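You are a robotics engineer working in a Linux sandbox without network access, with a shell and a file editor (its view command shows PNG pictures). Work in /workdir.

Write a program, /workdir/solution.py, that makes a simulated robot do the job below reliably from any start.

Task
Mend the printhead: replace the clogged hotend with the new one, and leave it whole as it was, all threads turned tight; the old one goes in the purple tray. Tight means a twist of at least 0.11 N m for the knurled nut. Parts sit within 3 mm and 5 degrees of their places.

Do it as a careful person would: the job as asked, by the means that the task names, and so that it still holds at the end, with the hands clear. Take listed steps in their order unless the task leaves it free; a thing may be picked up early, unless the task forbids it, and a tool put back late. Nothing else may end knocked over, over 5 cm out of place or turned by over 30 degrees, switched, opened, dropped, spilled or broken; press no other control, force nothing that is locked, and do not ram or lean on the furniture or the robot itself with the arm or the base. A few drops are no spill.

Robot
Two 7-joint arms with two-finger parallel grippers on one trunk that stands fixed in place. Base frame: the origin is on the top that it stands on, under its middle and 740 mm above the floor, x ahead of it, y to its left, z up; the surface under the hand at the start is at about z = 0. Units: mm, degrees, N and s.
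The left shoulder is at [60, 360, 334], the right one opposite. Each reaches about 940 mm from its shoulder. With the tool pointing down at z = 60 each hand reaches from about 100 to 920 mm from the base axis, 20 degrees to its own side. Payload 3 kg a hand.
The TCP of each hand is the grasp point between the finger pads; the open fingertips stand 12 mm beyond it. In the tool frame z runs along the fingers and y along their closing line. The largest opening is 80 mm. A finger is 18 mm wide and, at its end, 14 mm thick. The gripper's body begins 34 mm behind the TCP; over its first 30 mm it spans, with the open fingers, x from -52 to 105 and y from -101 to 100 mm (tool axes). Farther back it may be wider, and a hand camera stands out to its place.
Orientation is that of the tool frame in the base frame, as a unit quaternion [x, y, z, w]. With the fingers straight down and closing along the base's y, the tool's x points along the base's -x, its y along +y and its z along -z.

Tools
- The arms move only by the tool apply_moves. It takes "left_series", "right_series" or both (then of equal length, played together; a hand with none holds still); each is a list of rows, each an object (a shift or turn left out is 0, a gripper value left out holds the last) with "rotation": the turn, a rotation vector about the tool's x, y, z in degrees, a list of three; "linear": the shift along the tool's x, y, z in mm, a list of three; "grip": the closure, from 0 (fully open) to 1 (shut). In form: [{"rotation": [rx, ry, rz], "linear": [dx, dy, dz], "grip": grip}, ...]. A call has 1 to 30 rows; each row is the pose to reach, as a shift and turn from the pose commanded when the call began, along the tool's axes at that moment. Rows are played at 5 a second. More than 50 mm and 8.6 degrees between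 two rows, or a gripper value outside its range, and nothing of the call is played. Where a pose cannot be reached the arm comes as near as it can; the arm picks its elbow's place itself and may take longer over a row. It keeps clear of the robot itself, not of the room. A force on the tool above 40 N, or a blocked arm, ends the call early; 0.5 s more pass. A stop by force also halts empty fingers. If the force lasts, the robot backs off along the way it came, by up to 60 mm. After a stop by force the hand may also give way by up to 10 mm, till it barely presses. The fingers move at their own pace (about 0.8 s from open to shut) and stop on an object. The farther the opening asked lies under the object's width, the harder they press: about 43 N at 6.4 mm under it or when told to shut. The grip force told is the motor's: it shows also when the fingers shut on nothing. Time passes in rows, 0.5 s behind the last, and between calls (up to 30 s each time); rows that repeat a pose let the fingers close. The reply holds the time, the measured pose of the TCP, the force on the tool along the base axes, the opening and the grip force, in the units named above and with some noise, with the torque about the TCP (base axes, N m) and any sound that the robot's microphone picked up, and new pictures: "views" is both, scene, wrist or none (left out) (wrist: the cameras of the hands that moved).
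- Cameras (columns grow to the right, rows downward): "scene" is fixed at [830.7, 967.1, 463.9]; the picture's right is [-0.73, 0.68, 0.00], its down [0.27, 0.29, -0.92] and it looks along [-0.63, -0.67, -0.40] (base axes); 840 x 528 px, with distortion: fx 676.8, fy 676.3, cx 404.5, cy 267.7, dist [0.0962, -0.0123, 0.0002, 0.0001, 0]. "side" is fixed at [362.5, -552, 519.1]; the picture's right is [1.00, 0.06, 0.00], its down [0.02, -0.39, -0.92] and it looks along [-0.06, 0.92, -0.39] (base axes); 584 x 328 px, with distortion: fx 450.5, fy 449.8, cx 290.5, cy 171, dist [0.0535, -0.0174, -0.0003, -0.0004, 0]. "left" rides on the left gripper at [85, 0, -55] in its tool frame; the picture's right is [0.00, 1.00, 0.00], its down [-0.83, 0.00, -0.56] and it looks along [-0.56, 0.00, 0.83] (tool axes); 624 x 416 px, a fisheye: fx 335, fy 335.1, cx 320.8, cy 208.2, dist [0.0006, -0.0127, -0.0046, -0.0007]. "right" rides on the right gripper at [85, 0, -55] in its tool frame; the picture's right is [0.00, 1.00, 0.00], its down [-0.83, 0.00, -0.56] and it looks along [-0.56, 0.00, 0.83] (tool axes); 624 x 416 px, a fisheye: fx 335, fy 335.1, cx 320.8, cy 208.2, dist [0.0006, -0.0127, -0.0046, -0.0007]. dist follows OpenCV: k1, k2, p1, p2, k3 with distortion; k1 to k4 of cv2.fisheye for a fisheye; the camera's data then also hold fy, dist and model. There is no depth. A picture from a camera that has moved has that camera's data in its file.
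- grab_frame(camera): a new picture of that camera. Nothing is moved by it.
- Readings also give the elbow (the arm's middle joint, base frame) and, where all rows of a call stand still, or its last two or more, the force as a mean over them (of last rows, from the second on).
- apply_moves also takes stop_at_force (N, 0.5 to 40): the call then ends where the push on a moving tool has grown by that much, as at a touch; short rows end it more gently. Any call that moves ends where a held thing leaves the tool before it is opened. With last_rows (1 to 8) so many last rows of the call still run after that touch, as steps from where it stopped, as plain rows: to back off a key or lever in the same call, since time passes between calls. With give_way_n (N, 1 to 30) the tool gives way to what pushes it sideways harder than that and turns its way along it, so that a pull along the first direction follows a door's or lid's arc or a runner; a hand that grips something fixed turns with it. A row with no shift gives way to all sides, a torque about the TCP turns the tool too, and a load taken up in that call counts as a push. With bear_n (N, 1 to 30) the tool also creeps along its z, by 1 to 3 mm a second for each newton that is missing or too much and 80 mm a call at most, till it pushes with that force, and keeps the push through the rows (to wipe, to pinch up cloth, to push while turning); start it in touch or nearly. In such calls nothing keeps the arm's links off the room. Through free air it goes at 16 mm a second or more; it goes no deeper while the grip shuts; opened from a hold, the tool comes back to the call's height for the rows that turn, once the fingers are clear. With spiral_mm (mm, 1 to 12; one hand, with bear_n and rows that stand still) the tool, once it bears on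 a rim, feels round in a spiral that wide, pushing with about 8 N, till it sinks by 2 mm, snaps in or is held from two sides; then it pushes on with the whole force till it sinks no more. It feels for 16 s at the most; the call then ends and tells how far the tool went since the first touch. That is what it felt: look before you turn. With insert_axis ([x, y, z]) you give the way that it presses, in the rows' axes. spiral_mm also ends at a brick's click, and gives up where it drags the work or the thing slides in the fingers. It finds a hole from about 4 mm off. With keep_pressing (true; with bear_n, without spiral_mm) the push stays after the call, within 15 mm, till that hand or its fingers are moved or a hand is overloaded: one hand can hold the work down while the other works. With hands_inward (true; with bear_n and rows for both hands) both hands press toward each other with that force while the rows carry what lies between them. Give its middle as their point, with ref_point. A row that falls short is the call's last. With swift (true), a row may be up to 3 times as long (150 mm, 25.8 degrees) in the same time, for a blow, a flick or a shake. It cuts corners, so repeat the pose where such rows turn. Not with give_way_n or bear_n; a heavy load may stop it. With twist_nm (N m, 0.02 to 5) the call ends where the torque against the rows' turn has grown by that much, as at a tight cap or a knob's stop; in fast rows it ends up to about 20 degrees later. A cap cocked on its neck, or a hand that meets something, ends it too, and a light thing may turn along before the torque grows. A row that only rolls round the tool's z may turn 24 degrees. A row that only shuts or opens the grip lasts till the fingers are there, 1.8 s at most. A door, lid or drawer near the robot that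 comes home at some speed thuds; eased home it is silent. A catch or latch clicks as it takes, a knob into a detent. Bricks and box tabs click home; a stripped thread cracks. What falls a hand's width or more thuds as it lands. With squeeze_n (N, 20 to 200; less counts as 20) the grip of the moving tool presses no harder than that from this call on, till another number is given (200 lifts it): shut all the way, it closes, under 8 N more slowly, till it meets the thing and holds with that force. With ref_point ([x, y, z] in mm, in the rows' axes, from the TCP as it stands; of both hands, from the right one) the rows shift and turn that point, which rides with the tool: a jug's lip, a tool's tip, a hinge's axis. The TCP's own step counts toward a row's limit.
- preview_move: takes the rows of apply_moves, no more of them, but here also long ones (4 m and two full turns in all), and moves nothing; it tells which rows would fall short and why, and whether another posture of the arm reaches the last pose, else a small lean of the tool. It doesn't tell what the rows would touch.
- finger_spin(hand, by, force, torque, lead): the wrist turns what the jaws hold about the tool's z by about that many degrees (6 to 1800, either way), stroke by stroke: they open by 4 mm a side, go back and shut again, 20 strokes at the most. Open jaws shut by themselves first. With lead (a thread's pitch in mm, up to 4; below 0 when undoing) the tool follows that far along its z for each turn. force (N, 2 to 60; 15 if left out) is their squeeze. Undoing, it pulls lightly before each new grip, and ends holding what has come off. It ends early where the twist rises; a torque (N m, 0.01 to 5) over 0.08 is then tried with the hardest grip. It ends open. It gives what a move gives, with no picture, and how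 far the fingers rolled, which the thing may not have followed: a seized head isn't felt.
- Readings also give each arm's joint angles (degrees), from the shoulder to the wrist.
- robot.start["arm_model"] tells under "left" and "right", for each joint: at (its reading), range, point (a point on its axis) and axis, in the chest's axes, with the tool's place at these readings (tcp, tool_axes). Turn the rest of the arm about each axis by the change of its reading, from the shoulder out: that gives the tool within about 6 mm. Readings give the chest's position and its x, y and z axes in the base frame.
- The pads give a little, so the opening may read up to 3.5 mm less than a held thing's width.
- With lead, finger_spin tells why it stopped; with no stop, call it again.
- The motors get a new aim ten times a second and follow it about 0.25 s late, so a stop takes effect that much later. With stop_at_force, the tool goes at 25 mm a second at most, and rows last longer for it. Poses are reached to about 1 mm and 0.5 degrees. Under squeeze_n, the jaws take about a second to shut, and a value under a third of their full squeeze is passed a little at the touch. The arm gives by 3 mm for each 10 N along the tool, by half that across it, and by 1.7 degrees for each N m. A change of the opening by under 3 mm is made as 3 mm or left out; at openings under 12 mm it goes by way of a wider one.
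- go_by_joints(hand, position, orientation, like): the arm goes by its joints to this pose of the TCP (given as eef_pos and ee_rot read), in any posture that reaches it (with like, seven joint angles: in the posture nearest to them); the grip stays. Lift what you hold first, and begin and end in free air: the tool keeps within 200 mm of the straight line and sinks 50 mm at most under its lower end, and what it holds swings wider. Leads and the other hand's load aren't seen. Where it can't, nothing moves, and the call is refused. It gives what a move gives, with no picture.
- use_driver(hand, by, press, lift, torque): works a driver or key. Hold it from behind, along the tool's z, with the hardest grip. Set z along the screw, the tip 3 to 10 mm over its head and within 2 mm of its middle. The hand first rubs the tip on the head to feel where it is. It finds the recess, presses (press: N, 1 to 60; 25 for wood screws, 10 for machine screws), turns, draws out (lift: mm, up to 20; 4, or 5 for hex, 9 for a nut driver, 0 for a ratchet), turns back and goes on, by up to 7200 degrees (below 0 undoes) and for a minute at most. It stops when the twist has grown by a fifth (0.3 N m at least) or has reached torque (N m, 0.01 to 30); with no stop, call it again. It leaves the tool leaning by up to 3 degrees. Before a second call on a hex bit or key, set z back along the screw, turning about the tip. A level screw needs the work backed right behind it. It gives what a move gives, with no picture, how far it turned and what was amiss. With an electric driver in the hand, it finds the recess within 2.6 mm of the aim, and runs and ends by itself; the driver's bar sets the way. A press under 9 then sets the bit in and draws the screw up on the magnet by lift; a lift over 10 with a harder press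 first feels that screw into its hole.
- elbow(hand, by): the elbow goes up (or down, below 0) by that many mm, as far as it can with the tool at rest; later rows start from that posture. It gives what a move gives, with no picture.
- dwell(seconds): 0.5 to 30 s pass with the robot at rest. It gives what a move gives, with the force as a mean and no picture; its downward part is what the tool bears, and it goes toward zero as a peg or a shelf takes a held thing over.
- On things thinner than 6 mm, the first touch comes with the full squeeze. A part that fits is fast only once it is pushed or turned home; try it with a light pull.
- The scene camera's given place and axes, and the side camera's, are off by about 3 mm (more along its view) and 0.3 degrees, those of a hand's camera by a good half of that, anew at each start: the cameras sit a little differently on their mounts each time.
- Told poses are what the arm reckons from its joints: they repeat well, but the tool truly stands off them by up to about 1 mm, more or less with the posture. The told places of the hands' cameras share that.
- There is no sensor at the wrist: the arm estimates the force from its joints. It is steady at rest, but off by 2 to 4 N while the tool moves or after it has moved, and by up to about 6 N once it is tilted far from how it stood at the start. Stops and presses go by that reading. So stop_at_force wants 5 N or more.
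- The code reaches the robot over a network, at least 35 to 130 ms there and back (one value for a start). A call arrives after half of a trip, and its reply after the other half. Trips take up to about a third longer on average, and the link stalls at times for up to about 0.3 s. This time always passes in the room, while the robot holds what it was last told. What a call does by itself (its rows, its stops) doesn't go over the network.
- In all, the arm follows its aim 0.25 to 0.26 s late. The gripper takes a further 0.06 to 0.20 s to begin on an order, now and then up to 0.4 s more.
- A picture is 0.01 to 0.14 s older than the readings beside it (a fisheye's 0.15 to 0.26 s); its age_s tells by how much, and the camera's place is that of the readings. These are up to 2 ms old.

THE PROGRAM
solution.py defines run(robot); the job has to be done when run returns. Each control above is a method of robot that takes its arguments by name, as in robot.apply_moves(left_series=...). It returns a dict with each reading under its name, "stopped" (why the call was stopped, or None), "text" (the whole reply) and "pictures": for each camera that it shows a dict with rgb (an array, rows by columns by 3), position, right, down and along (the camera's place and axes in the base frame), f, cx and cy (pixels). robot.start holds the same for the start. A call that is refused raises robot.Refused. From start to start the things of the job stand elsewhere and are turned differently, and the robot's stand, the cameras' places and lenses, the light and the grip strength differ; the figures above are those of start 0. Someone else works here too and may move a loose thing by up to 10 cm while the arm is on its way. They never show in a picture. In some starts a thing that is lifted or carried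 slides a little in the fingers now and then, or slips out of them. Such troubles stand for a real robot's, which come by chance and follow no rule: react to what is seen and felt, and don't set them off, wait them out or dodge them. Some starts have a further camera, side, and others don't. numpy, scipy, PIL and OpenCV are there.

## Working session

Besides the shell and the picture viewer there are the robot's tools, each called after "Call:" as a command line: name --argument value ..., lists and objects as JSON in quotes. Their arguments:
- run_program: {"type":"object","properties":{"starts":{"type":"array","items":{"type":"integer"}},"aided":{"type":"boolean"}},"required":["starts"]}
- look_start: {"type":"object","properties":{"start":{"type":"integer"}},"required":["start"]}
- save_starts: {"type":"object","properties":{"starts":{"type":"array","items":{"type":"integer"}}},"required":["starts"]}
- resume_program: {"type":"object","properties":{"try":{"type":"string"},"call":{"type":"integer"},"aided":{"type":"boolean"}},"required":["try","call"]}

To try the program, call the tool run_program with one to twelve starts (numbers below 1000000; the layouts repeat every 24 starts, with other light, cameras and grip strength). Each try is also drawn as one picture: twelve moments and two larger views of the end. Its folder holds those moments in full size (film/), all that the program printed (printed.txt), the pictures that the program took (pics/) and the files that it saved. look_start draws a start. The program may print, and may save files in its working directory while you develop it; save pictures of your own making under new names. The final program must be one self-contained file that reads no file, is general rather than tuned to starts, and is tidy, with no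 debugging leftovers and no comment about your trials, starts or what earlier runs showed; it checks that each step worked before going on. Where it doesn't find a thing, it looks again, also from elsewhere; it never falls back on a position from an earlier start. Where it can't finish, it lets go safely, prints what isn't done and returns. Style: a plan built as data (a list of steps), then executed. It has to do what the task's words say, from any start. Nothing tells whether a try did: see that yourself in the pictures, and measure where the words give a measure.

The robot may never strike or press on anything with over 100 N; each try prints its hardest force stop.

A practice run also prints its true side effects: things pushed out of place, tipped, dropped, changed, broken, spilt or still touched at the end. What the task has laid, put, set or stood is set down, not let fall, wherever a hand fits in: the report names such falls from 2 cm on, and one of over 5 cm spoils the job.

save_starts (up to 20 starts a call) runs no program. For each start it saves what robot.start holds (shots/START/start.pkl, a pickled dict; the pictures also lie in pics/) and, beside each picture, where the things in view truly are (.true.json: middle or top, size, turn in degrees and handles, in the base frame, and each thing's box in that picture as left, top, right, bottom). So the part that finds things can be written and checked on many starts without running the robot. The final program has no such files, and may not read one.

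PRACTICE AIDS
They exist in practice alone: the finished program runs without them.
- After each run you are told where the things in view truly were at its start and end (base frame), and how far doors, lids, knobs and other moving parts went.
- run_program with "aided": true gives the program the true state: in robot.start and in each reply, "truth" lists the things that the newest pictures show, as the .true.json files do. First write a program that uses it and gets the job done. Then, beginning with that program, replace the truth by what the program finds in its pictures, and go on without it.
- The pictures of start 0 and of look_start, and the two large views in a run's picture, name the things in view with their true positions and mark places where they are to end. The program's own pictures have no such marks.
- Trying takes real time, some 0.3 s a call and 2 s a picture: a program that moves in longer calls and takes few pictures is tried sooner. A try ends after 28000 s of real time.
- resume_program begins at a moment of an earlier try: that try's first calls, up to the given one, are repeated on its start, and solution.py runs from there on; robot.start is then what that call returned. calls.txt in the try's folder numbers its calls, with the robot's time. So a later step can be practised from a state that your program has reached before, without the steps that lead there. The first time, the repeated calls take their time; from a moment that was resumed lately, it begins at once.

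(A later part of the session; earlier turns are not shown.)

```bash
cd /workdir; cat src/k_steps.py
```

```text
class Job(Mover):
    """The steps of the repair. Each can be begun again, from whatever state a trouble has left."""

    def __init__(self, robot):
        super().__init__(robot)
        self.team, self.worker, self.attempt = [], None, 0

    # ---- getting ready

    def look_round(self, _):
        """Find the head, the tray and the new hotend, and what else stands on the table."""
        views = self.survey()
        loose = [self.head, self.tray, self.things['new hotend']]
        for part in self.things.values():
            if part not in loose:
                part.holder, part.offset = self.head, part.seat
        for thing in loose:
            if not self.eyes.spot(views, thing, np.array([400, 0]), 800):
                raise Trouble(f'the {thing.name} is nowhere to be seen')
        for part in self.things.values():
            part.lost = False
        solids = [solid.placed(thing.place) for thing in loose for solid in thing.bulk.solids]
        for view in views:
            self.planner.room.add(view, solids)
        self.planner.room.settle(solids)

    def measure_head(self, head):
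        """Choose the hands for the work on the head, and measure the head with their cameras."""
        if head.lost:
            self.find(head)
        costs = np.array([[self.best_hold(part, part.place, self.holds(part, [arm], True))[0]
                           for part in self.things.values() if part.holder is head] for arm in self.arms])
        team = min([0, 1], [0], [1], key=lambda team: costs[team].min(0).sum() + 15 * len(team))
        self.team = [self.arms[k] for k in team]
        for arm in self.team:
            self.calibrate(arm)

    def calibrate(self, arm):
        """Look at the head with the hand rolled in different ways."""
        head = self.head
        views, places, turns = [], [], []
        for _ in range(4):
            tools = {turn: head.place @ pose(z=OVER_STUDS, rz=turn - 90) @ pose(ry=180) for turn in range(0, 360, 30)}
            options = [(abs(wrap(turn)) / 180 + sum(max(110 - abs(wrap(turn - other)), 0) / 8 for other in turns), turn)
                       for turn in tools if turn not in turns]
            option = cheapest(options, lambda turn: self.reach(arm, head, tools[turn]).cost)[1]
            if option:
                self.travel(arm, self.reach(arm, head, tools[option[1]]).joints)
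                views.append(arm.look(60))
                places.append(self.eyes.locate(views[-1], head, 3))
                turns.append(option[1])
        if len(views) < 2:
            raise Trouble('no hand gets at the head')
        self.eyes.calibrate(arm, views, places)

    # ---- work on the head

    def over(self, thing, skew=0.):
        """Bring the open hand over a part on the head and look; returns the tool's pose on the part."""
        if self.head.lost:
            self.find(self.head)
        hold = self.best_hold(thing, thing.place, self.holds(thing, self.team, True))[1]
        if hold is None:
            raise Trouble(f'no hand gets at the {thing.name}')
        self.worker, grasp = hold.arm, pose(rz=hold.skew + skew) @ hold.grasp
        self.approach(self.worker, thing, thing.place @ grasp)
        tool = thing.place @ grasp
        self.worker.move(raised(tool, self.eyes.table + OVER_STUDS - tool[2, 3]))
        self.eyes.follow_head(self.worker.look(thing.width + (8 if thing.width < 30 else 12)))
        return level(thing.place, thing.place[2, 3]) @ grasp

    def pull_off(self, thing):
        """Take a part straight up from the head."""
        skew = (3.5, 5, 2)[self.attempt % 3] if 'hotend' in thing.name else 0
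        tool, arm = self.over(thing, skew), self.worker
        self.straddle(arm, thing, tool, self.eyes.table + PALM_ON_STUD)
        self.close_on(arm, thing, thing.place @ pose(rz=skew))
        if arm.feel(raised(arm.aim, min(self.eyes.table + STUD_TOP + 3 - thing.place[2, 3], 60)), 16, 0):
            self.let_go(thing, self.head)
            raise Trouble(f'the {thing.name} is stuck on the head')
        arm.rise()

    def aligned(self, thing, z, nudge=(0, 0)):
        """The upright pose of the tool that holds a part over its seat, with its underside at height `z`."""
        arm = thing.holder
        seat = self.head.place @ pose(*thing.seat[:2, 3] + nudge, z)
        tool = level(arm.aim, 0) @ pose(ry=180)
        if thing.period:
            tool = pose(rz=yaw_of(seat) - yaw_of(tool @ thing.offset)) @ tool
        return pose(*(seat - tool @ thing.offset)[:3, 3]) @ tool

    def check_load(self, view, thing):
        """Set a part down, to take it anew, if it has shifted in the fingers."""
        if not self.eyes.follow_load(view, thing):
            self.set_down(thing)
            raise Trouble(f'the {thing.name} sat askew in the fingers')

    def thread_on(self, thing, depth):
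        """Bring a part to the head and lower it over the studs, until its underside is at `depth`."""
        if self.head.lost:
            self.find(self.head)
        seats = [self.head.place @ thing.seat @ pose(rz=turn) for turn in ((0,) if thing.period else range(0, 360, 30))]
        self.bring(thing, seats, self.holds(thing, self.team, True))
        arm = self.worker = thing.holder
        entry = max(STUD_TOP - 12, depth)
        for nudge in ((0, 0), (0, 0), (0, 1), (0, -1), (1, 0), (-1, 0)):
            arm.move(self.aligned(thing, STUD_TOP + 10), 10)
            view = arm.look()
            self.check_load(view, thing)
            self.eyes.follow_head(view)
            arm.move(self.aligned(thing, STUD_TOP + 3, nudge), 4)
            arm.feel(self.aligned(thing, entry, nudge), 12)
            if thing.place[2, 3] - self.eyes.table < entry + 2.5:
                break
        else:
            raise Trouble(f'the {thing.name} does not go over the studs')
        if entry > depth:
            goal = self.aligned(thing, depth, nudge)
            arm.feel(goal, 12)
            if arm.aim[2, 3] > max(goal[2, 3] + 2.5, self.eyes.table + PALM_ON_STUD):
                raise Trouble(f'the {thing.name} does not go down')

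    def seated(self, thing):
        """Look whether a part sits in its place on the head."""
        arm = self.worker
        arm.move(raised(arm.aim, self.eyes.table + OVER_STUDS - 7 - arm.aim[2, 3]))
        for shift in (0, 20):
            arm.move(arm.aim @ pose(shift))
            view = arm.look(max(thing.width + 9, 40))
            self.eyes.follow_head(view)
            if self.eyes.follow_part(view, thing):
                miss = motion(thing.seat, thing.offset)
                return norm(miss[:3]) < 2.8 and norm(miss[3:5]) < 4
        return False

    # ---- nuts

    def roll_range(self):
        """How far the hand can roll from where it is, both ways; rolling up tightens."""
        arm, ends = self.worker, []
        for way in (-1, 1):
            rolls, sense = way * np.arange(12, 265, 12), way * MIRROR[arm.hand][1]
            joints = arm.joints + np.outer(sense * np.abs(rolls), np.eye(7)[6])
            free = (sense * (joints[:, 6] + 45) < 132) & (self.planner.sweep(arm, joints, [self.head]) > 8)
            tools = [arm.aim @ pose(rz=roll) for roll in rolls[:np.cumprod(free).sum()]]
            ends.append(12 * way * arm.reachable(tools) if tools else 0)
        if ends[1] - ends[0] < 48:
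            arm.awkward.append(arm.joints)
            raise Trouble('the hand has no room to turn')
        return ends

    def strokes(self, nut, way):
        """Turn a nut, stroke by stroke; after each, with the nut still gripped, yields its height over its seat."""
        arm, (start, end) = self.worker, self.roll_range()[::way]
        axis, roll = arm.aim, 0
        while True:
            back, forth = (np.linspace(a, b, int(np.ceil(abs(b - a) / 24)) + 1) for a, b in ((roll, start), (start, end)))
            height = (nut.offset - nut.seat)[2, 3]
            grip = nut.width - (5 if height < .3 else 3)
            arm.play([(axis @ pose(rz=angle), nut.width + 7) for angle in back]
                     + [(axis @ pose(z=(angle - start) * PITCH / 360, rz=angle), grip) for angle in forth])
            if arm.squeeze < 4:
                nut.lose()
                raise Trouble(f'the {nut.name} is not on its stud')
            rise = (start - end) * PITCH / 360
            axis, roll, nut.offset = raised(axis, rise), end, raised(nut.offset, rise)
            yield height + rise

    def comes_off(self, nut):
        """Pull lightly at the gripped nut; if it comes off, the hand keeps it."""
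        arm, before = self.worker, self.worker.aim
        place = level(before, nut.place[2, 3]) @ pose(rz=90)
        if arm.feel(raised(before, 10), 7, 10):
            arm.move(before)
            return False
        nut.put(arm.place @ inv(before) @ place, arm)
        arm.load = nut
        return True

    # ---- the steps

    def undo(self, nut):
        if nut.holder is self.head:
            tool = self.over(nut)
            self.straddle(self.worker, nut, tool)
            for height in self.strokes(nut, -1):
                if height > THREAD and self.comes_off(nut):
                    break
                if height > THREAD + 2:
                    nut.offset = raised(nut.offset, -2)
                    raise Trouble(f'the {nut.name} does not come off')
        self.put_aside(nut)

    def take_off(self, thing):
        if thing.holder is self.head:
            self.pull_off(thing)
        self.put_aside(thing)

    def put_aside(self, thing):
        if thing.holder:
            self.set_down(thing)
        else:
            self.visit(thing, self.holds(thing, self.arms))

    def discard(self, thing):
        if thing.holder is self.head:
            self.pull_off(thing)
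        if self.tray.lost:
            self.find(self.tray)
        expected = self.tray.place
        places = [expected @ pose(z=4, rz=turn) for turn in range(0, 360, 30)]
        place = self.bring(thing, places, self.holds(thing, self.arms, True))
        arm = thing.holder
        self.eyes.locate(arm.look(), self.tray, arm.doubt)
        shift = (self.tray.place - expected)[:3, 3]
        if norm(shift) > 20:
            raise Trouble('the tray has moved')
        self.lower(thing, pose(*shift[:2]) @ place)
        self.let_go(thing, self.tray)
        arm.move(raised(arm.aim, 38))
        if self.eyes.match(arm.look(), thing, thing.place, (8, 8, 0, 0, 0, 12), (2, 2, 3, 0, 0, 2))[0] < .7 * RECOGNISED:
            thing.lose()
            raise Trouble(f'the {thing.name} is not in the tray')

    def put_on(self, thing):
        if thing.holder is self.head:
            self.pull_off(thing)
        self.thread_on(thing, thing.seat[2, 3])
        self.let_go(thing, self.head)
        thing.offset = thing.seat
        if not self.seated(thing):
            raise Trouble(f'the {thing.name} does not sit in its place')

    def fasten(self, nut):
        if nut.holder is self.head:
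            tool = self.over(nut)
            self.straddle(self.worker, nut, tool)
        else:
            self.thread_on(nut, nut.seat[2, 3] + THREAD)
            self.check_load(self.worker.look(), nut)
            self.let_go(nut, self.head)
            nut.offset = raised(nut.seat, THREAD)
            tool = level(self.worker.aim, 0) @ pose(ry=180)
            self.worker.move(pose(*(nut.place - tool)[:3, 3] + nut.grip[1] * UP) @ tool)
        arm, caught = self.worker, False
        for height in self.strokes(nut, 1):
            if not caught and height < THREAD - 1:
                if self.comes_off(nut):
                    raise Trouble(f'the {nut.name} has not caught the thread')
                caught = True
            if height < -.9:
                break
        nut.offset = nut.seat
        arm.grip(nut.width + 7)
        tight = any(arm.tighten(TIGHT) for _ in range(3))
        if not (self.seated(nut) and tight):
            nut.offset = raised(nut.seat, max((nut.offset - nut.seat)[2, 3], 0))
            raise Trouble(f'the {nut.name} is not tight')

    def withdraw(self, _):
        for arm in self.arms:
            if np.abs(arm.joints - arm.rest).max() > 40:
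                self.travel(arm, arm.rest)

    # ---- troubles

    def back_off(self):
        """After a trouble: open an empty hand a little, and go up."""
        for arm in self.arms:
            if not arm.load and arm.squeeze > 4:
                arm.grip(min(arm.opening + 9, 80))
            arm.rise()

    def empty_hands(self, _):
        self.back_off()
        for arm in self.arms:
            if arm.load:
                self.set_down(arm.load)

    def give_up(self):
        """Leave everything at rest, with the hands clear."""
        perform(self, Job.empty_hands, 'carriage', 'set down what the hands hold')
        perform(self, Job.withdraw, 'carriage', 'take the hands away')


TIGHT = .14  # N m, with a margin over the 0.11 that is asked for
ATTEMPTS = 8

PLAN = [
    (Job.look_round, 'carriage', 'find the things'),
    (Job.measure_head, 'carriage', 'measure the head'),
    (Job.undo, 'front nut', 'undo the front nut'),
    (Job.undo, 'rear nut', 'undo the rear nut'),
    (Job.take_off, 'grille', 'take off the grille'),
    (Job.take_off, 'fan', 'take off the fan'),
    (Job.take_off, 'shroud', 'take off the shroud'),
    (Job.take_off, 'duct', 'take off the cooling duct'),
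    (Job.take_off, 'clamp', 'take off the neck clamp'),
    (Job.discard, 'old hotend', 'put the clogged hotend in the purple tray'),
    (Job.put_on, 'new hotend', 'put in the new hotend'),
    (Job.put_on, 'clamp', 'put on the neck clamp'),
    (Job.put_on, 'duct', 'put on the cooling duct'),
    (Job.put_on, 'shroud', 'put on the shroud'),
    (Job.put_on, 'fan', 'put on the fan'),
    (Job.put_on, 'grille', 'put on the grille'),
    (Job.fasten, 'rear nut', 'turn the rear nut tight'),
    (Job.fasten, 'front nut', 'turn the front nut tight'),
    (Job.withdraw, 'carriage', 'take the hands away'),
]


def perform(job, step, name, words):
    """Do one step of the plan, beginning it again after a trouble; tells whether it is done."""
    for job.attempt in range(ATTEMPTS):
        try:
            if job.attempt:
                job.back_off()
            step(job, job.things[name])
            return True
        except Exception as trouble:
            print(f'Trying to {words}: {trouble}')
    return False


def run(robot):
    job = Job(robot)
    for number, step in enumerate(PLAN):
        if not perform(job, *step):
            job.give_up()
            print('Not done:', '; '.join(words for _, _, words in PLAN[number:]))
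            return
    print('The printhead is mended.')
```

```bash
cd /workdir; cat dev/harness.py dev/build.sh; grep -l "left the tool" runs/*/log.txt runs/*/printed.txt 2>/dev/null; ls runs | sed 's/_.*//' | uniq -c | tr '\n' ' '
```

```text
# ======== development harness
import os, pickle, time, traceback, builtins
np.set_printoptions(precision=2, suppress=True, linewidth=220)
LOG = open('log.txt', 'a')
def log(*a): builtins.print(*a, file=LOG, flush=True)
def print(*a): log('!!!', *a); builtins.print(*a)
TRUE = {'carriage': ('head carriage', 24), 'new hotend': ('new hotend', -3.5), 'old hotend': ('clogged hotend', -3.5), 'clamp': ('neck clamp', 0), 'duct': ('cooling duct', -9),
        'shroud': ('fan shroud', 0), 'fan': ('head fan', 0), 'grille': ('fan grille', 0), 'rear nut': ('knurled nut', 0), 'front nut': ('knurled nut', 0), 'tray': ('purple tray', 0)}
class Spy:
    def __init__(s, robot):
        s.r, s.Refused, s.start, s.n, s.t, s.truth, s.job, s.pic, s.last = robot, robot.Refused, robot.start, 0, time.time(), [], None, 0, robot.start
    def __getattr__(s, name):
        def call(**k):
            t0 = time.time(); cpu = t0 - s.t
            hand = k.get('hand') or k.get('camera') or [a for a in k if a.endswith('series')][0][:-7]
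            who = '<'.join([f.name for f in traceback.extract_stack()[:-1] if f.name not in ('play', '<genexpr>', 'run', 'perform', '<module>')][:-4:-1])
            try: rep = getattr(s.r, name)(**k)
            except s.Refused as e:
                log('   REFUSED', who, np.round(k.get('like', [])), str(e)[:300]); s.t = time.time(); raise
            s.n += 1; s.t = time.time()
            if name == 'preview_move':
                if 'fall short' in rep['text']: log('   PREVIEW', who, len(k[hand + '_series']), rep['text'][:400].replace('\n', ' '))
                return rep
            arm = s.job.arms[hand == 'right']
            if name == 'grab_frame':
                s.pic += 1; s.truth = rep.get('truth') or []
                pickle.dump(dict(pic=rep['pictures'][hand], p=arm.place[:3, 3], R=arm.place[:3, :3], w=arm.opening, q=arm.joints, truth=rep.get('truth'), mount=arm.mount, state=state(s.job)), open('shot_%d.pkl' % s.pic, 'wb'))
                log('      pic', s.pic, who); return rep
            s.last = rep
            extra = [l[:200] for l in rep['text'].split('\n') if not l.startswith(('left_', 'right_', 'chest', 'clock', 'hardest', 'stops so', 'right joints', 'left joints'))]
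            q = np.array(rep[hand + '_joint angles']); T = pose(*rep[hand + '_eef_pos']); T[:3, :3] = Rotation.from_quat(rep[hand + '_ee_rot']).as_matrix()
            if name == 'apply_moves': r = k[hand + '_series']; m = motion(arm.aim @ pose(*r[-1]['linear'], *r[-1]['rotation']), T); more = 'n%d e%s' % (len(r), m[:3].round(1)) + (' rot%s' % m[3:].round(1) if norm(m[3:]) > 1 else '')
            elif name == 'go_by_joints': d = q - k['like']; more = 'e%s' % (T[:3, 3] - k['position']).round(1) + (' dq%s' % d.round() if np.abs(d).max() > 3 else '')
            else: more = ''
            log('%3d %5.1f %2.0f+%2.0fs %s %s' % (s.n, rep['clock'], cpu, s.t - t0, hand[0], who), T[:3, 3].round(1), more, 'F', np.round(rep[hand + '_contact_force']).astype(int), 'w', rep[hand + '_grip_width'], rep[hand + '_grip_force'], q.round().astype(int), *extra)
            return rep
        return call
def state(job):
    name = lambda h: None if h is None else getattr(h, 'name', None) or h.hand
    return dict(things={n: (name(t.holder), t.offset, t.lost) for n, t in job.things.items()}, table=job.eyes.table, team=[a.hand for a in job.team], worker=name(job.worker),
                arms={a.hand: (a.mount, a.doubt, a.aim, a.hover, name(a.load), a.awkward) for a in job.arms})
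def restore(job, st, room=None):
    by = {**job.things, **{a.hand: a for a in job.arms}, None: None}
    for n, (h, o, l) in st['things'].items(): t = job.things[n]; t.holder, t.offset, t.lost = by[h], o, l
    job.eyes.table, job.team, job.worker = st['table'], [by[h] for h in st['team']], by[st['worker']]
    for h, v in st['arms'].items(): a = by[h]; a.mount, a.doubt, a.aim, a.hover, load, a.awkward = v; a.load = by[load]
    if room: job.planner.room.bare = room[0]; job.planner.room.fill(room[1])
def vs_truth(thing, place):
    name, off = TRUE[thing.name]; c = carry(place, [0, off, 0])
    ts = [t for t in SPY.truth if t['name'] == name and 'centre' in t]
    if not ts: return ''
    t = min(ts, key=lambda t: norm(c[:2] - t['centre'][:2]))
    return 'true d%s dz %.1f dyaw %.1f tilt %s' % ((c[:2] - t['centre'][:2]).round(1), place[2, 3] - t['foot_top_z'][0], wrap(yaw_of(place) - t['yaw'], thing.period or 1e-9), t['tilt'])
_match, _sightings, _calibrate = Eyes.match, Eyes.sightings, Eyes.calibrate
def match(self, view, thing, guess, spans, slack, shape=None):
    q, place = _match(self, view, thing, guess, spans, slack, shape)
    log('        match', traceback.extract_stack()[-2].name, thing.name, 'q %.2f' % q, motion(guess, place), vs_truth(thing, place)); return q, place
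def sightings(self, views, thing, middle, span):
    out = _sightings(self, views, thing, middle, span); log('        sightings', thing.name, [(p[:2, 3].round().tolist(), round(yaw_of(p))) for p in out]); return out
def calibrate(self, arm, views, places):
    _calibrate(self, arm, views, places); log('        calibrated', arm.hand, motion(CAMERA, arm.mount), 'table %.2f' % self.table, vs_truth(self.head, self.head.place))
Eyes.match, Eyes.sightings, Eyes.calibrate = match, sightings, calibrate
def run(robot):
    global SPY
    SPY = Spy(robot); job = SPY.job = Job(SPY); first = 0; t0 = time.time()
    if RESUME:
        first = RESUME[1]; restore(job, pickle.load(open('../%s/state_%d.pkl' % RESUME[:2], 'rb')), pickle.load(open('../%s/room.pkl' % RESUME[0], 'rb')))
    plan = PLAN[:STOP]
    for number, step in list(enumerate(plan))[first:]:
        pickle.dump(state(job), open('state_%d.pkl' % number, 'wb')); pickle.dump((job.planner.room.bare, job.planner.room.heights), open('room.pkl', 'wb'))
        log('==== step', number, step[2], 'after call', SPY.n, 'clock', SPY.last['clock'], 'real %.0f' % (time.time() - t0))
        try: ok = perform(job, *step)
        except Exception: log(traceback.format_exc()); builtins.print(traceback.format_exc()[-600:]); return
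        if not ok: print('FAILED at', number, step[2]); return
    pickle.dump(state(job), open('state_%d.pkl' % len(plan), 'wb'))
    if EXTRA: EXTRA(job)
    print('finished, real %.0f s, clock %.0f' % (time.time() - t0, SPY.last['clock']))
RESUME, STOP, EXTRA = None, 99, None
#!/bin/bash
# build.sh            -> final program;  build.sh 'python settings' -> with harness
cd /workdir; cat src/[a-z]_*.py > solution.py
if [ -n "$1" ]; then cat dev/harness.py >> solution.py; printf '%s\n' "$1" >> solution.py; fi
python3 -c "import ast;ast.parse(open('/workdir/solution.py').read())" && wc -l solution.py
runs/018_start168/log.txt
runs/018_start187/log.txt
runs/019_start388/log.txt
      1 003       1 004      12 005       4 006       4 007       4 008      12 009      12 010       1 011       1 012       1 013       1 014       8 015       4 016       4 017      12 018      12 019 
```

```bash
cd /workdir; cat dev/mock.py dev/lib.py dev/shots.py dev/bg.sh
```

```text
from r3 import *
import traceback, builtins
NAMES=('left0','right0','right1','right2','left1','left2')
class Refused(Exception): pass
def leaflet_gap(Ls,balls):
    out=np.inf
    for L in Ls:
        p=carry(inv(L),balls[...,:3]); a=np.array([-96,0.]); b=np.array([50,265.]); q=p[...,1:]
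        def seg(a,b):
            t=np.clip((q-a)@(b-a)/((b-a)@(b-a)),0,1); return norm(q-a-t[...,None]*(b-a),axis=-1)
        d=np.minimum(seg(a,b),seg(np.array([96,0.]),b)); d=np.hypot(d,np.maximum(np.abs(p[...,0])-210,0))
        out=np.minimum(out,(d-balls[...,3]).min())
    return out
class Mock:
    Refused=Refused
    def __init__(s,l,seed=0,move=0,slip=0):
        s.l=l; s.rng=np.random.default_rng(seed); s.move=move; s.slip=slip; s.L=leaflets(l)
        st=pickle.load(open(f'/workdir/shots/{l}/start.pkl','rb')); s.q={h:np.array(st[h+'_joint angles'],float) for h in MIRROR}
        s.T={h:skeleton(h,s.q[h][None])[0][0] for h in MIRROR}; s.w={h:80. for h in MIRROR}; s.held={h:None for h in MIRROR}
        s.th=make_things(); H,N,R=things_true(l); s.P={n:H@t.seat for n,t in s.th.items() if t.seat is not None}; s.P.update({'carriage':H,'new hotend':N,'tray':R})
        s.home=dict(s.q); s.clock=0; s.calls=0; s.pics=0; s.gap=np.inf; s.gapat=None; s.wound={'front nut':0,'rear nut':0}; s.start=s.reply(); s.swings=0; s.strokes=0; s.step=''
    def reply(s,stopped=None,text=''):
        r={'stopped':stopped,'text':text,'clock':s.clock}
        for h in MIRROR:
            r.update({h+'_eef_pos':s.T[h][:3,3].tolist(),h+'_ee_rot':Rotation.from_matrix(s.T[h][:3,:3]).as_quat().tolist(),h+'_joint angles':s.q[h].tolist(),h+'_grip_width':s.w[h],h+'_grip_force':20. if s.held[h] else 0.,h+'_contact_force':[0,0,0],h+'_moment':[0,0,0]})
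        return r
    def solve(s,h,T,q,lim=40):
        q0=q; q=q.copy(); Wt=np.array([1,1,1,4,4,4.])
        for it in range(14):
            Ts=skeleton(h,q+np.r_[np.zeros((1,7)),np.eye(7)*.01])[0]; S=inv(Ts[0])@np.r_[Ts[1:],T[None]]
            M=np.c_[S[:,:3,3],Rotation.from_matrix(S[:,:3,:3]).as_rotvec(degrees=True)]*Wt; J=M[:7].T/.01; e=M[7]
            if it>1 and norm(e)<.02: break
            pull=np.clip((s.home[h]-q)*[0,0,.5,0,0,0,0],-6,6) if it==0 else np.zeros(7)
            w=np.ones(7)
            for _ in range(3):
                Jw=J*w; d=w*(pull+Jw.T@np.linalg.solve(Jw@Jw.T+.01*np.eye(6),e-Jw@pull)); out=(q+d<LOWEST)|(q+d>HIGHEST)
                if not out.any(): break
                w[out]*=.02
            q=np.clip(q+d*min(1,15/(np.abs(d).max()+1e-9)),LOWEST,HIGHEST)
        return q if norm(e)<1 and np.abs(q-q0).max()<lim else None
    def check(s,h,Q):
        t,b=skeleton(h,Q); hb=hand_balls(s.w[h]); hs=np.tile(hb,(len(Q),1,1)); hs[...,:3]=hb[:,:3]@t[:,:3,:3].swapaxes(1,2)+t[:,None,:3,3]
        g=leaflet_gap(s.L,np.concatenate([hs,b[:,8:]],1))
        if g<s.gap: s.gap=g; s.gapat=s.step
        if g<10 and '-v' in sys.argv:
            B=np.concatenate([hs,b[:,8:]],1); G=np.array([[leaflet_gap(s.L,x[None]) for x in r] for r in B]); i,j=np.unravel_index(G.argmin(),G.shape)
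            builtins.print('      leaflet %.0f'%g,h,len(Q),i,'ball',j,B[i,j].round(),'room %.0f'%(s.job.planner.room.distance(B[i,j,:3][None])[0]-B[i,j,3]),Q[i].round(),[f.name for f in traceback.extract_stack()[-7:-2]])
    def tools(s,k): (key,rows),=[(a,b) for a,b in k.items() if a.endswith('series')]; h=key[:-7]; return h,rows,[s.T[h]@pose(*r['linear'],*r['rotation']) for r in rows]
    def preview_move(s,**k):
        h,rows,Ts=s.tools(k); q=s.q[h]
        for i,T in enumerate(Ts):
            q=s.solve(h,T,q)
            if q is None and '-v' in sys.argv: builtins.print('      preview short',h,s.q[h].round(),s.T[h][:3,3],'->',T[:3,3],Ts[-1][:3,3],[f.name for f in traceback.extract_stack()[-6:-1]])
            if q is None: return {'text':'hand would fall short: row %d'%(i+1)}
        return {'text':'every row is in reach'}
    def carry(s,h):
        if s.held[h]: s.P[s.held[h][0]]=s.T[h]@s.held[h][1]
    def onhead(s,P): return norm((inv(s.P['carriage'])@P)[:2,3])<45
    def drop(s,h):
        n=s.held[h][0]; s.held[h]=None; P=s.P[n]; t=s.th[n]
        if s.onhead(P):
            m=motion(s.P['carriage']@t.seat,P); assert norm(m[:2])<1.5,(n,m)
            s.P[n]=s.P['carriage']@raised(t.seat,0 if t.period else min(s.wound[n],THREAD))
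        else: s.P[n]=level(P,0)
    def apply_moves(s,stop_at_force=None,**k):
        h,rows,Ts=s.tools(k); assert 1<=len(rows)<=30; s.calls+=1; s.clock+=.5
        for r,T in zip(rows,Ts):
            m=motion(s.T[h],T); assert norm(m[:3])<=50 and (norm(m[3:])<=8.6 or norm(m[3:5])<.01 and abs(m[5])<=24.001),m
            s.clock+=.2; q=s.solve(h,T,s.q[h])
            if q is None:
                if '-v' in sys.argv: builtins.print('      short',h,s.q[h].round(),s.T[h][:3,3],'->',T[:3,3],m,[f.name for f in traceback.extract_stack()[-6:-1]])
                return s.reply()
            if s.held[h] and s.held[h][0] in s.wound and s.onhead(s.P[s.held[h][0]]) and s.P[s.held[h][0]][2,3]<98:
                n=s.held[h][0]; s.wound[n]=np.clip(s.wound[n]-m[5]*PITCH/360,0,THREAD+.01)
                if s.wound[n]<THREAD and m[2]<-1 and stop_at_force: return s.reply('force',"row's line")
            if stop_at_force and s.onhead(T) and T[2,3]<(67.5 if norm((inv(s.P['carriage'])@T)[:2,3])>10 else 60) and m[2]>0: return s.reply('force',"row's line")
            s.T[h],s.q[h]=T,q; s.carry(h); s.check(h,q[None])
            if s.move and T[2,3]<100 and norm((T-s.P['new hotend'])[:2,3])<20:
                s.move=0
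                for _ in range(99):
                    P=pose(*circle(s.rng.uniform(0,360))*s.rng.uniform(50,100))@s.P['new hotend']@pose(rz=s.rng.uniform(-30,30))
                    if all(s.th[n].bulk.distance(carry(inv(s.P[n]),P[:3,3]+5*UP))>s.th['new hotend'].radius+12 for n in s.P if n!='new hotend') and stand().distance(P[:3,3]+5*UP)>60 and leaflet_gap(s.L,np.r_[P[:3,3],60][None])>0 and s.job.planner.room.bare_radius(P[None,:3,3])>20: s.P['new hotend']=P; break
            if 'grip' in r:
                w=80*(1-r['grip']); assert 0<=w<=80
                if s.held[h] and w>s.th[s.held[h][0]].width: s.drop(h)
                if not s.held[h]:
                    c=[(norm((s.P[n]@t.grasp()-T)[:3,3]),n) for n,t in s.th.items() if t.width>w and s.w[h]>t.width]
                    if c and min(c)[0]<(12 if 'hot' in min(c)[1] else 7):
                        n=min(c)[1]; t=s.th[n]; P=s.P[n]; ax=T[:3,1]; yaw=np.degrees(np.arctan2(ax[1],ax[0]))
                        P=P@pose(rz=wrap(yaw-yaw_of(P),180)); s.held[h]=n,inv(T)@P; s.w[h]=t.width-1; s.strokes+=not t.period
                    else: s.w[h]=w
        return s.reply()
    def go_by_joints(s,hand,position,orientation,like):
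        like=np.array(like); T=skeleton(hand,like[None])[0][0]; s.calls+=1; s.swings+=1; s.clock+=.7+np.abs(like-s.q[hand]).max()/43
        s.check(hand,np.linspace(s.q[hand],like,40)); s.T[hand],s.q[hand]=T,like; s.home[hand]=like; s.carry(hand)
        if s.held[hand] and s.slip and not s.onhead(T) and s.rng.random()<s.slip and s.job.planner.room.bare_radius(T[None,:3,3])>40:
            n=s.held[hand][0]; s.drop(hand); s.P[n]=pose(*s.rng.normal(0,8,2))@s.P[n]@pose(rz=s.rng.normal(0,20)); return s.reply('lost','lost')
        return s.reply()
    def finger_spin(s,hand,**k): s.clock+=20; return s.reply(None,'rose to the torque')
    def grab_frame(s,camera):
        s.pics+=1
        for n in NAMES:
            sh=SHOTS.setdefault((s.l,n),None) or SHOTS.__setitem__((s.l,n),shot(runof(s.l),n)) or SHOTS[s.l,n]
            if n.startswith(camera) and norm(sh['p']-s.T[camera][:3,3])<3: return {'pictures':{camera:sh['pic']}}
        C=(s.T[camera]@CAMERA)[:3,:3]; return {'pictures':{camera:dict(sh['pic'],rgb=sh['pic']['rgb'],right=C[:,0],down=C[:,1],along=C[:,2],fake=True)}}
SHOTS={}
real_sightings=Eyes.sightings
def m_match(self,view,thing,guess,spans,slack,shape=None):
    P=W.P[thing.name]; per=thing.period
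    P=P@pose(rz=(lambda d: d-wrap(d,per) if per else d)(yaw_of(guess)-yaw_of(P))) if abs(P[2,2])>.99 else P
    m=np.abs(motion(guess,P)); ok=(m[:3]<np.array(spans[:3])+2.5+np.array([0,0,3])).all() and m[5]<spans[5]+3 and view.shows(carry(P,[[0,0,20 if thing.radius<50 else 60]])).all()|(thing.radius>60)|bool(thing.holder)
    return (.8,P@pose(*W.rng.normal(0,.15,2))) if ok else (.1,guess)
def m_sightings(self,views,thing,middle,span):
    if not views[-1].picture.get('fake'): return real_sightings(self,views,thing,middle,span)
    P=W.P[thing.name]; px=[v.project(P[None,:3,3])[0] for v in views]
    return [pose(*W.rng.normal(0,1,2))@P@pose(rz=W.rng.normal(0,3))] if any(10<u<614 and 10<v<287 for u,v in px) and np.abs(P[:2,3]-middle[:2]).max()<span else []
def m_cal(self,arm,views,places): self.head.put(W.P['carriage']); arm.doubt=.5
Eyes.match,Eyes.sightings,Eyes.calibrate=m_match,m_sightings,m_cal
_route=Planner.route
def m_route(self,arm,goal):
    t=time.time(); way=_route(self,arm,goal)
    if '-v' in sys.argv and (way is None or len(way)>3 or time.time()-t>2): builtins.print('      route %.1fs'%(time.time()-t),arm.hand,way and len(way),arm.joints.round(),goal.round(),skeleton(arm.hand,np.array([arm.joints,goal]))[0][:,:3,3].round().tolist(),self.sweep(arm,np.array([arm.joints,goal])).round(),arm.load and arm.load.name)
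    return way
Planner.route=m_route
def trial(l,verbose=False,**k):
    global W
    W=Mock(l,**k); job=W.job=Job(W); out=[]; t0=time.time(); notes=[]
    import lib
    lib.print=lambda *a: notes.append(' '.join(map(str,a)))
    ok=True; tm=[]
    for step in PLAN:
        W.step=step[2]; t=time.time(); c=W.clock; sw=W.swings
        try: ok=perform(job,*step)
        except Exception: notes.append(traceback.format_exc()[-700:]); ok=False
        tm.append(time.time()-t)
        if verbose:
            th=job.things[step[1]]; builtins.print('  %-40s %.1fs cpu %.0f sim %d swings'%(step[2],tm[-1],W.clock-c,W.swings-sw),th.place[:3,3] if th.offset is not None else '',*[(a.hand[0],a.joints.round().astype(int).tolist()) for a in job.arms if np.abs(a.joints-a.rest).max()>40])
        if not ok: break
    del lib.print
    print(l,'OK ' if ok else 'FAIL '+step[2],[a.hand for a in job.team],'sim %.0f calls %d swings %d pics %d strokes %d cpu %.0f max %.0f leaflet %.0f (%s)'%(W.clock,W.calls,W.swings,W.pics,W.strokes,time.time()-t0,max(tm),W.gap,W.gapat))
    for n in dict.fromkeys(notes): print('     ',n[:900],'x%d'%notes.count(n))
    return job
if __name__=='__main__':
    kw={a.split('=')[0]:float(a.split('=')[1]) if '.' in a else int(a.split('=')[1]) for a in sys.argv[1:] if '=' in a}
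    for l in [int(a) for a in sys.argv[1:] if a.isdigit()] or range(24): trial(l,'-v' in sys.argv,**kw)
import sys,glob,pickle,os,time; sys.path.insert(0,'/workdir/dev')
from shots import shot,sheet,gam
for _f in sorted(glob.glob('/workdir/src/[a-z]_*.py')): exec(compile(open(_f).read(),_f,'exec'))
np.set_printoptions(precision=2,suppress=True,linewidth=200)
OFF = {'head carriage': 24, 'neck clamp': 0, 'cooling duct': -9, 'clogged hotend': -3.5, 'new hotend': -3.5}
def tpose(s,name,k=0):
    c=[t for t in s['truth'] if t['name']==name][k]
    ctr=c.get('centre') or c['top']; z=c['foot_top_z'][0] if 'foot_top_z' in c else 0
    return pose(ctr[0],ctr[1],z,rz=c['yaw'])@pose(0,-OFF.get(name,0),0)
def view(s,mount=None): return View(s['pic'],s['p'],s['w'],CAMERA if mount is None else mount)
def draw(v,shape,place,sc=3,pad=25,size=None):
    px,n,_=sight(v,shape,place,[0]); off=np.arange(-2,2.1,.5); c=v.contrast(px,n,off); k=c.argmax(1)
    x0,y0=np.maximum(px.min(0)-pad,0).astype(int); x1,y1=np.minimum(px.max(0)+pad,[624,416]).astype(int)
    if size: sc=min(size/(x1-x0),size/(y1-y0))
    im=cv2.resize(gam(v.picture['rgb'][y0:y1,x0:x1]),None,fx=sc,fy=sc,interpolation=cv2.INTER_CUBIC)
    for (u,w),kk,cc in zip(px,k,c.max(1)):
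        cv2.circle(im,(int(((u-x0+.5)*sc-.5)*8),int(((w-y0+.5)*sc-.5)*8)),11,(0,0,255) if cc<4.5 else (0,255,0) if abs(off[kk])<.6 else (255,0,0),-1,cv2.LINE_AA,3)
    return im
import sys,pickle,cv2,numpy as np
def shot(run,name): return pickle.load(open(f'/workdir/runs/{run}/shot_{name}.pkl','rb'))
def sheet(ims,names,cols,out='/tmp/m.png'):
    ims=[np.ascontiguousarray(i) for i in ims]
    for i,n in zip(ims,names): cv2.putText(i,str(n),(4,16),0,0.55,(255,255,0),1)
    h=max(i.shape[0] for i in ims); w=max(i.shape[1] for i in ims)
    W=np.zeros((h*((len(ims)+cols-1)//cols),w*cols,3),np.uint8)
    for k,i in enumerate(ims): W[k//cols*h:k//cols*h+i.shape[0],k%cols*w:k%cols*w+i.shape[1]]=i
    cv2.imwrite(out,W[...,::-1])
def gam(im,g=0.65): return (255*(im/255.)**g).astype(np.uint8)
if __name__=='__main__':
    run,cols,sc,crop=sys.argv[1:5]; x0,y0,x1,y1=map(int,crop.split(','))
    names=sys.argv[5:]
    ims=[cv2.resize(gam(shot(n.split(':')[0] if ':' in n else run,n.split(':')[-1])['pic']['rgb'][y0:y1,x0:x1]),None,fx=float(sc),fy=float(sc),interpolation=cv2.INTER_CUBIC) for n in names]
    sheet(ims,names,int(cols))
#!/bin/bash
# background mock on all layouts, one core
cd /workdir/dev; export OMP_NUM_THREADS=1 OPENBLAS_NUM_THREADS=1
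out=$1; shift
nohup nice -n 15 python3 -u mock.py "$@" -v > /tmp/mk/$out.txt 2>&1 &
```

```bash
cd /workdir; dev/build.sh 'STOP = 10'
```

```text
1726 solution.py
```

Call:
run_program --starts '[388,168,187,364]' --aided true

```text
start 388: the program ran to its end; ended at 439 s after 241 calls; force stops 0; side effects: none; picture: runs/020_start388/film.png
truly, at the start (base frame, mm): head carriage middle [551.0, -374.0, 51.0], turned 118.0 degrees; new hotend middle [669.0, -227.0, 11.0], turned -63.0 degrees; neck clamp middle [555.0, -372.0, 52.0], turned 118.0 degrees; cooling duct middle [598.0, -349.0, 52.0], turned 118.0 degrees; fan shroud middle [572.0, -363.0, 64.0], turned 118.0 degrees; head fan middle [572.0, -363.0, 76.0], turned 118.0 degrees; fan grille middle [572.0, -363.0, 88.0], turned 118.0 degrees; knurled nut middle [564.0, -390.0, 98.0], turned 118.0 degrees; knurled nut middle [581.0, -336.0, 98.0], turned 118.0 degrees; clogged hotend middle [576.0, -361.0, 45.0], turned 118.0 degrees; purple tray top [378.0, -81.0, 4.0], turned 132.0 degrees; leaflet middle [360.0, -526.0, 133.0], turned 142.0 degrees; sun gear middle [195.0, -293.0, 19.0], turned 131.0 degrees; purple tray middle [378.0, -81.0, 14.0], turned 132.0 degrees
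truly, at the end (base frame, mm): head carriage middle [551.0, -374.0, 51.0], turned 118.0 degrees; new hotend middle [669.0, -227.0, 11.0], turned -63.0 degrees; neck clamp middle [453.0, -218.0, 7.0], turned 163.0 degrees; cooling duct middle [725.0, -551.0, 7.0], turned 118.0 degrees; fan shroud middle [788.0, -314.0, 5.0], turned 118.0 degrees; head fan middle [741.0, -435.0, 8.0], turned 118.0 degrees; fan grille middle [548.0, -194.0, 4.0], turned 118.0 degrees; knurled nut middle [645.0, -458.0, 6.0], turned -104.0 degrees; knurled nut middle [693.0, -338.0, 6.0], turned -141.0 degrees; clogged hotend middle [378.0, -77.0, 15.0], turned 159.0 degrees; purple tray top [378.0, -81.0, 4.0], turned 132.0 degrees; purple tray middle [378.0, -81.0, 14.0], turned 132.0 degrees; sun gear middle [195.0, -293.0, 19.0], turned 131.0 degrees; planet gear middle [110.0, 46.0, 11.0], turned 136.0 degrees; leaflet middle [363.0, -525.0, 133.0], turned 141.0 degrees
finished, real 2250 s, clock 439

start 168: the program ran to its end; ended at 523 s after 291 calls; force stops 0; side effects: none; picture: runs/020_start168/film.png
truly, at the start (base frame, mm): head carriage middle [350.0, 514.0, 51.0], turned -69.0 degrees; new hotend middle [226.0, 354.0, 11.0], turned 117.0 degrees; neck clamp middle [346.0, 513.0, 52.0], turned -69.0 degrees; cooling duct middle [300.0, 495.0, 52.0], turned -69.0 degrees; fan shroud middle [327.0, 505.0, 64.0], turned -69.0 degrees; head fan middle [327.0, 505.0, 76.0], turned -69.0 degrees; fan grille middle [327.0, 505.0, 88.0], turned -69.0 degrees; knurled nut middle [339.0, 531.0, 98.0], turned -69.0 degrees; knurled nut middle [316.0, 480.0, 98.0], turned -69.0 degrees; clogged hotend middle [324.0, 504.0, 45.0], turned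 -69.0 degrees; purple tray top [81.0, 166.0, 4.0], turned -138.0 degrees; leaflet middle [522.0, 178.0, 133.0], turned -151.0 degrees; sun gear middle [293.0, -18.0, 19.0], turned -140.0 degrees; leaflet middle [793.0, -121.0, 133.0], turned 45.0 degrees
truly, at the end (base frame, mm): head carriage middle [350.0, 514.0, 51.0], turned -69.0 degrees; new hotend middle [226.0, 354.0, 11.0], turned 117.0 degrees; neck clamp middle [496.0, 409.0, 7.0], turned -114.0 degrees; cooling duct middle [631.0, 526.0, 7.0], turned -69.0 degrees; fan shroud middle [399.0, 698.0, 5.0], turned 21.0 degrees; head fan middle [568.0, 625.0, 8.0], turned -69.0 degrees; fan grille middle [544.0, 505.0, 4.0], turned -68.0 degrees; knurled nut middle [472.0, 649.0, 6.0], turned 119.0 degrees; knurled nut middle [400.0, 386.0, 6.0], turned -21.0 degrees; clogged hotend middle [79.0, 168.0, 15.0], turned -140.0 degrees; purple tray top [81.0, 166.0, 4.0], turned -138.0 degrees; purple tray middle [81.0, 166.0, 14.0], turned -138.0 degrees; sun gear middle [293.0, -18.0, 19.0], turned -140.0 degrees; leaflet middle [522.0, 178.0, 133.0], turned -151.0 degrees
finished, real 2516 s, clock 523

start 187: the program ran to its end; ended at 798 s after 468 calls; force stops 0; side effects: wh carriage is still touched; wh clogged was dropped, not set down; picture: runs/020_start187/film.png
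truly, at the start (base frame, mm): head carriage middle [321.0, 479.0, 51.0], turned -99.0 degrees; new hotend middle [166.0, 289.0, 11.0], turned -72.0 degrees; neck clamp middle [317.0, 480.0, 52.0], turned -99.0 degrees; cooling duct middle [269.0, 488.0, 52.0], turned -99.0 degrees; fan shroud middle [297.0, 483.0, 64.0], turned -99.0 degrees; head fan middle [297.0, 483.0, 76.0], turned -99.0 degrees; fan grille middle [297.0, 483.0, 88.0], turned -99.0 degrees; knurled nut middle [320.0, 500.0, 98.0], turned -99.0 degrees; knurled nut middle [275.0, 466.0, 98.0], turned -99.0 degrees; clogged hotend middle [294.0, 484.0, 45.0], turned -99.0 degrees; purple tray top [81.0, 166.0, 4.0], turned -138.0 degrees; leaflet middle [504.0, 187.0, 133.0], turned -117.0 degrees; sun gear middle [293.0, -18.0, 19.0], turned -140.0 degrees; leaflet middle [793.0, -121.0, 133.0], turned 45.0 degrees
truly, at the end (base frame, mm): head carriage middle [320.0, 479.0, 51.0], turned -98.0 degrees; new hotend middle [166.0, 289.0, 11.0], turned -72.0 degrees; neck clamp middle [345.0, 627.0, 7.0], turned -53.0 degrees; cooling duct middle [397.0, 336.0, 7.0], turned 67.0 degrees; fan shroud middle [560.0, 602.0, 5.0], turned -1.0 degrees; head fan middle [416.0, 698.0, 8.0], turned -126.0 degrees; fan grille middle [488.0, 507.0, 4.0], turned 49.0 degrees; knurled nut middle [416.0, 602.0, 6.0], turned -63.0 degrees; knurled nut middle [272.0, 627.0, 6.0], turned -158.0 degrees; clogged hotend middle [411.0, 406.0, 11.0], turned -159.0 degrees; purple tray top [81.0, 166.0, 4.0], turned -138.0 degrees; leaflet middle [505.0, 186.0, 133.0], turned -117.0 degrees; purple tray middle [81.0, 166.0, 14.0], turned -138.0 degrees; sun gear middle [293.0, -18.0, 19.0], turned -140.0 degrees
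Trying to undo the front nut: the left arm finds no way
Trying to undo the front nut: the left arm finds no way
Trying to undo the front nut: the left arm finds no way
Trying to take off the grille: the left arm finds no way
Trying to take off the grille: the left arm finds no way
Trying to take off the grille: the left arm finds no way
Trying to take off the grille: the left arm finds no way
Trying to take off the fan: the left arm finds no way
Trying to take off the fan: the left arm finds no way
Trying to take off the fan: the left arm finds no way
Trying to take off the fan: the left arm finds no way
Trying to take off the shroud: the left arm finds no way
Trying to take off the shroud: the left arm finds no way
Trying to take off the shroud: the left arm finds no way
Trying to take off the shroud: the left arm finds no way
Trying to take off the cooling duct: the left arm finds no way
Trying to take off the cooling duct: the left arm finds no way
Trying to take off the cooling duct: the left arm finds no way
Trying to put the clogged hotend in the purple tray: the old hotend slipped out of the fingers
Trying to put the clogged hotend in the purple tray: the old hotend is not where it was
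Trying to put the clogged hotend in the purple tray: the fingers do not get round the old hotend
Trying to put the clogged hotend in the purple tray: the fingers do not get round the old hotend
Trying to put the clogged hotend in the purple tray: the fingers do not get round the old hotend
Trying to put the clogged hotend in the purple tray: the fingers do not get round the old hotend
Trying to put the clogged hotend in the purple tray: the fingers do not get round the old hotend
Trying to put the clogged hotend in the purple tray: the fingers do not get round the old hotend
FAILED at 9 put the clogged hotend in the purple tray

start 364: the program ran to its end; ended at 431 s after 241 calls; force stops 0; side effects: none; picture: runs/020_start364/film.png
truly, at the start (base frame, mm): head carriage middle [551.0, -374.0, 51.0], turned 118.0 degrees; new hotend middle [669.0, -227.0, 11.0], turned -63.0 degrees; neck clamp middle [555.0, -372.0, 52.0], turned 118.0 degrees; cooling duct middle [598.0, -349.0, 52.0], turned 118.0 degrees; fan shroud middle [572.0, -363.0, 64.0], turned 118.0 degrees; head fan middle [572.0, -363.0, 76.0], turned 118.0 degrees; fan grille middle [572.0, -363.0, 88.0], turned 118.0 degrees; knurled nut middle [564.0, -390.0, 98.0], turned 118.0 degrees; knurled nut middle [581.0, -336.0, 98.0], turned 118.0 degrees; clogged hotend middle [576.0, -361.0, 45.0], turned 118.0 degrees; purple tray top [378.0, -81.0, 4.0], turned 132.0 degrees; leaflet middle [360.0, -526.0, 133.0], turned 142.0 degrees; purple tray middle [378.0, -81.0, 14.0], turned 132.0 degrees; sun gear middle [195.0, -293.0, 19.0], turned 131.0 degrees
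truly, at the end (base frame, mm): head carriage middle [551.0, -374.0, 51.0], turned 118.0 degrees; new hotend middle [669.0, -227.0, 11.0], turned -63.0 degrees; neck clamp middle [525.0, -51.0, 7.0], turned 118.0 degrees; cooling duct middle [432.0, -234.0, 7.0], turned 163.0 degrees; fan shroud middle [621.0, -123.0, 5.0], turned 118.0 degrees; head fan middle [765.0, -267.0, 8.0], turned 118.0 degrees; fan grille middle [766.0, -389.0, 4.0], turned 117.0 degrees; knurled nut middle [549.0, -195.0, 6.0], turned -58.0 degrees; knurled nut middle [693.0, -339.0, 6.0], turned -143.0 degrees; clogged hotend middle [378.0, -77.0, 15.0], turned -171.0 degrees; purple tray top [378.0, -81.0, 4.0], turned 132.0 degrees; purple tray middle [378.0, -81.0, 14.0], turned 132.0 degrees; sun gear middle [195.0, -293.0, 19.0], turned 131.0 degrees; planet gear middle [110.0, 46.0, 11.0], turned 136.0 degrees; leaflet middle [363.0, -525.0, 133.0], turned 141.0 degrees
finished, real 2231 s, clock 431
```

```bash
cd /workdir; for s in 388 364 168 187; do echo == $s; grep -A1 "locate<set_down\|look<set_down" runs/020_start$s/log.txt | grep "match" | cut -c1-200; done; grep -n "left the tool" runs/020_start187/log.txt | cut -c1-400
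```

```text
== 388
        match best front nut q 0.73 [ 0.11  0.36  0.27  0.    0.   -0.  ] true d[ 0.1 -0.6] dz 0.1 dyaw -0.0 tilt 0
        match best rear nut q 0.62 [0.22 0.3  0.01 0.   0.   0.  ] true d[-0.  -0.9] dz -0.1 dyaw -0.0 tilt 0
        match best grille q 0.95 [1.   0.74 0.26 0.   0.   0.21] true d[ 0.2 -0.2] dz 0.1 dyaw 0.0 tilt 0
        match best fan q 0.85 [0.28 0.58 0.49 0.   0.   0.26] true d[-0.6  0.1] dz 0.4 dyaw 0.2 tilt 0
        match best shroud q 0.83 [0.19 0.16 0.67 0.   0.   0.16] true d[ 0.5 -0.5] dz 0.5 dyaw 0.3 tilt 0
        match best duct q 0.77 [ 0.01 -0.47  0.1   0.    0.    0.27] true d[0.7 0.5] dz -0.0 dyaw 0.1 tilt 0
        match best clamp q 0.93 [-0.16 -0.23 -0.05  0.    0.    0.11] true d[ 0.2 -0.4] dz -0.2 dyaw 0.0 tilt 0
== 364
        match best front nut q 0.71 [ 0.76  0.77 -0.13  0.    0.   -0.  ] true d[0.2 0.1] dz 0.0 dyaw -0.0 tilt 0
        match best rear nut q 0.81 [-0.09 -0.2   0.12  0.    0.    0.  ] true d[0.2 0.4] dz 0.3 dyaw 0.0 tilt 0
        match best grille q 0.54 [-2.89  0.04  0.27  0.    0.   -0.56] true d[ 0.6 -0.3] dz 0.4 dyaw 0.5 tilt 0
        match best fan q 0.94 [0.02 0.54 0.75 0.   0.   0.24] true d[-0.3  0. ] dz 0.9 dyaw -0.1 tilt 0
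        match best shroud q 0.99 [-0.46 -0.05  0.29  0.    0.   -0.02] true d[0.6 0.6] dz 0.5 dyaw -0.2 tilt 0
        match best duct q 0.94 [ 0.35  0.01  0.01  0.    0.   -0.02] true d[-0.1 -0. ] dz 0.2 dyaw -0.2 tilt 0
        match best clamp q 0.88 [-0.2  -0.03 -0.08  0.    0.    0.23] true d[0.5 0.6] dz 0.1 dyaw 0.1 tilt 0
== 168
        match best front nut q 0.68 [-0.18  0.07 -0.06  0.    0.   -0.  ] true d[-0.4 -0.3] dz -0.0 dyaw 0.0 tilt 0
        match best rear nut q 0.89 [ 0.36  0.46 -0.02  0.    0.    0.  ] true d[-0.5 -0.1] dz 0.0 dyaw -0.0 tilt 0
        match best grille q 0.94 [-0.15 -0.73 -0.15  0.    0.    0.51] true d[-0.4  0.1] dz -0.1 dyaw -0.3 tilt 0
        match best fan q 0.90 [ 0.32 -0.32  0.56  0.    0.    0.07] true d[-0.7  0.2] dz 0.6 dyaw 0.6 tilt 0
        match best shroud q 0.94 [ 0.09 -0.14  0.61  0.    0.    0.03] true d[ 0.4 -0.7] dz 0.6 dyaw 0.3 tilt 0
        match best duct q 0.79 [ 0.02 -0.03  0.29  0.    0.    0.32] true d[-0.  -0.2] dz 0.3 dyaw 0.7 tilt 0
        match best clamp q 0.97 [-0.56 -0.17  0.04  0.    0.   -0.  ] true d[-0.5  0.2] dz 0.1 dyaw 0.5 tilt 0
        match best old hotend q 0.71 [ 0.25 -0.12  0.3   0.    0.   -0.93] true d[-0.1 -0.2] dz 0.3 dyaw 0.2 tilt 0
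== 187
        match best front nut q 0.69 [ 0.66  0.35 -0.24  0.    0.   -0.  ] true d[ 0.8 -0.4] dz -0.2 dyaw -0.0 tilt 0
        match best rear nut q 0.62 [ 0.08 -0.08 -0.17  0.    0.   -0.  ] true d[1.  0.5] dz -0.2 dyaw -0.0 tilt 0
        match best grille q 0.91 [ 0.39  0.41 -0.08  0.    0.   -0.12] true d[ 0.7 -0.2] dz -0.1 dyaw -0.4 tilt 0
        match best fan q 0.81 [ 0.18 -0.11 -0.29  0.    0.   -0.06] true d[0.5 0.4] dz -0.3 dyaw -0.5 tilt 0
        match best shroud q 0.94 [0.31 0.3  0.2  0.   0.   0.04] true d[0.9 0.6] dz 0.2 dyaw -0.3 tilt 0
        match best duct q 0.87 [ 0.94  0.99 -0.25  0.    0.   -0.33] true d[1.3 0. ] dz -0.2 dyaw -0.3 tilt 0
        match best clamp q 0.93 [ 0.35  0.72 -0.42  0.    0.    0.13] true d[0.7 0.3] dz -0.4 dyaw -0.0 tilt 0
433:312 673.2 12+39s l swing<travel<approach [405.8 367.6 197.8] e[ -8.1  11.1 -13.7] dq[-2.  4.  1. -0. -1. -1.  0.] F [-1  0 -1] w 15.4 0.0 [  40   -9  -65  152 -135  -23  -76] heard: thud stopped (left hand): the held thing left the tool; the commanded pose is now the measured one
```

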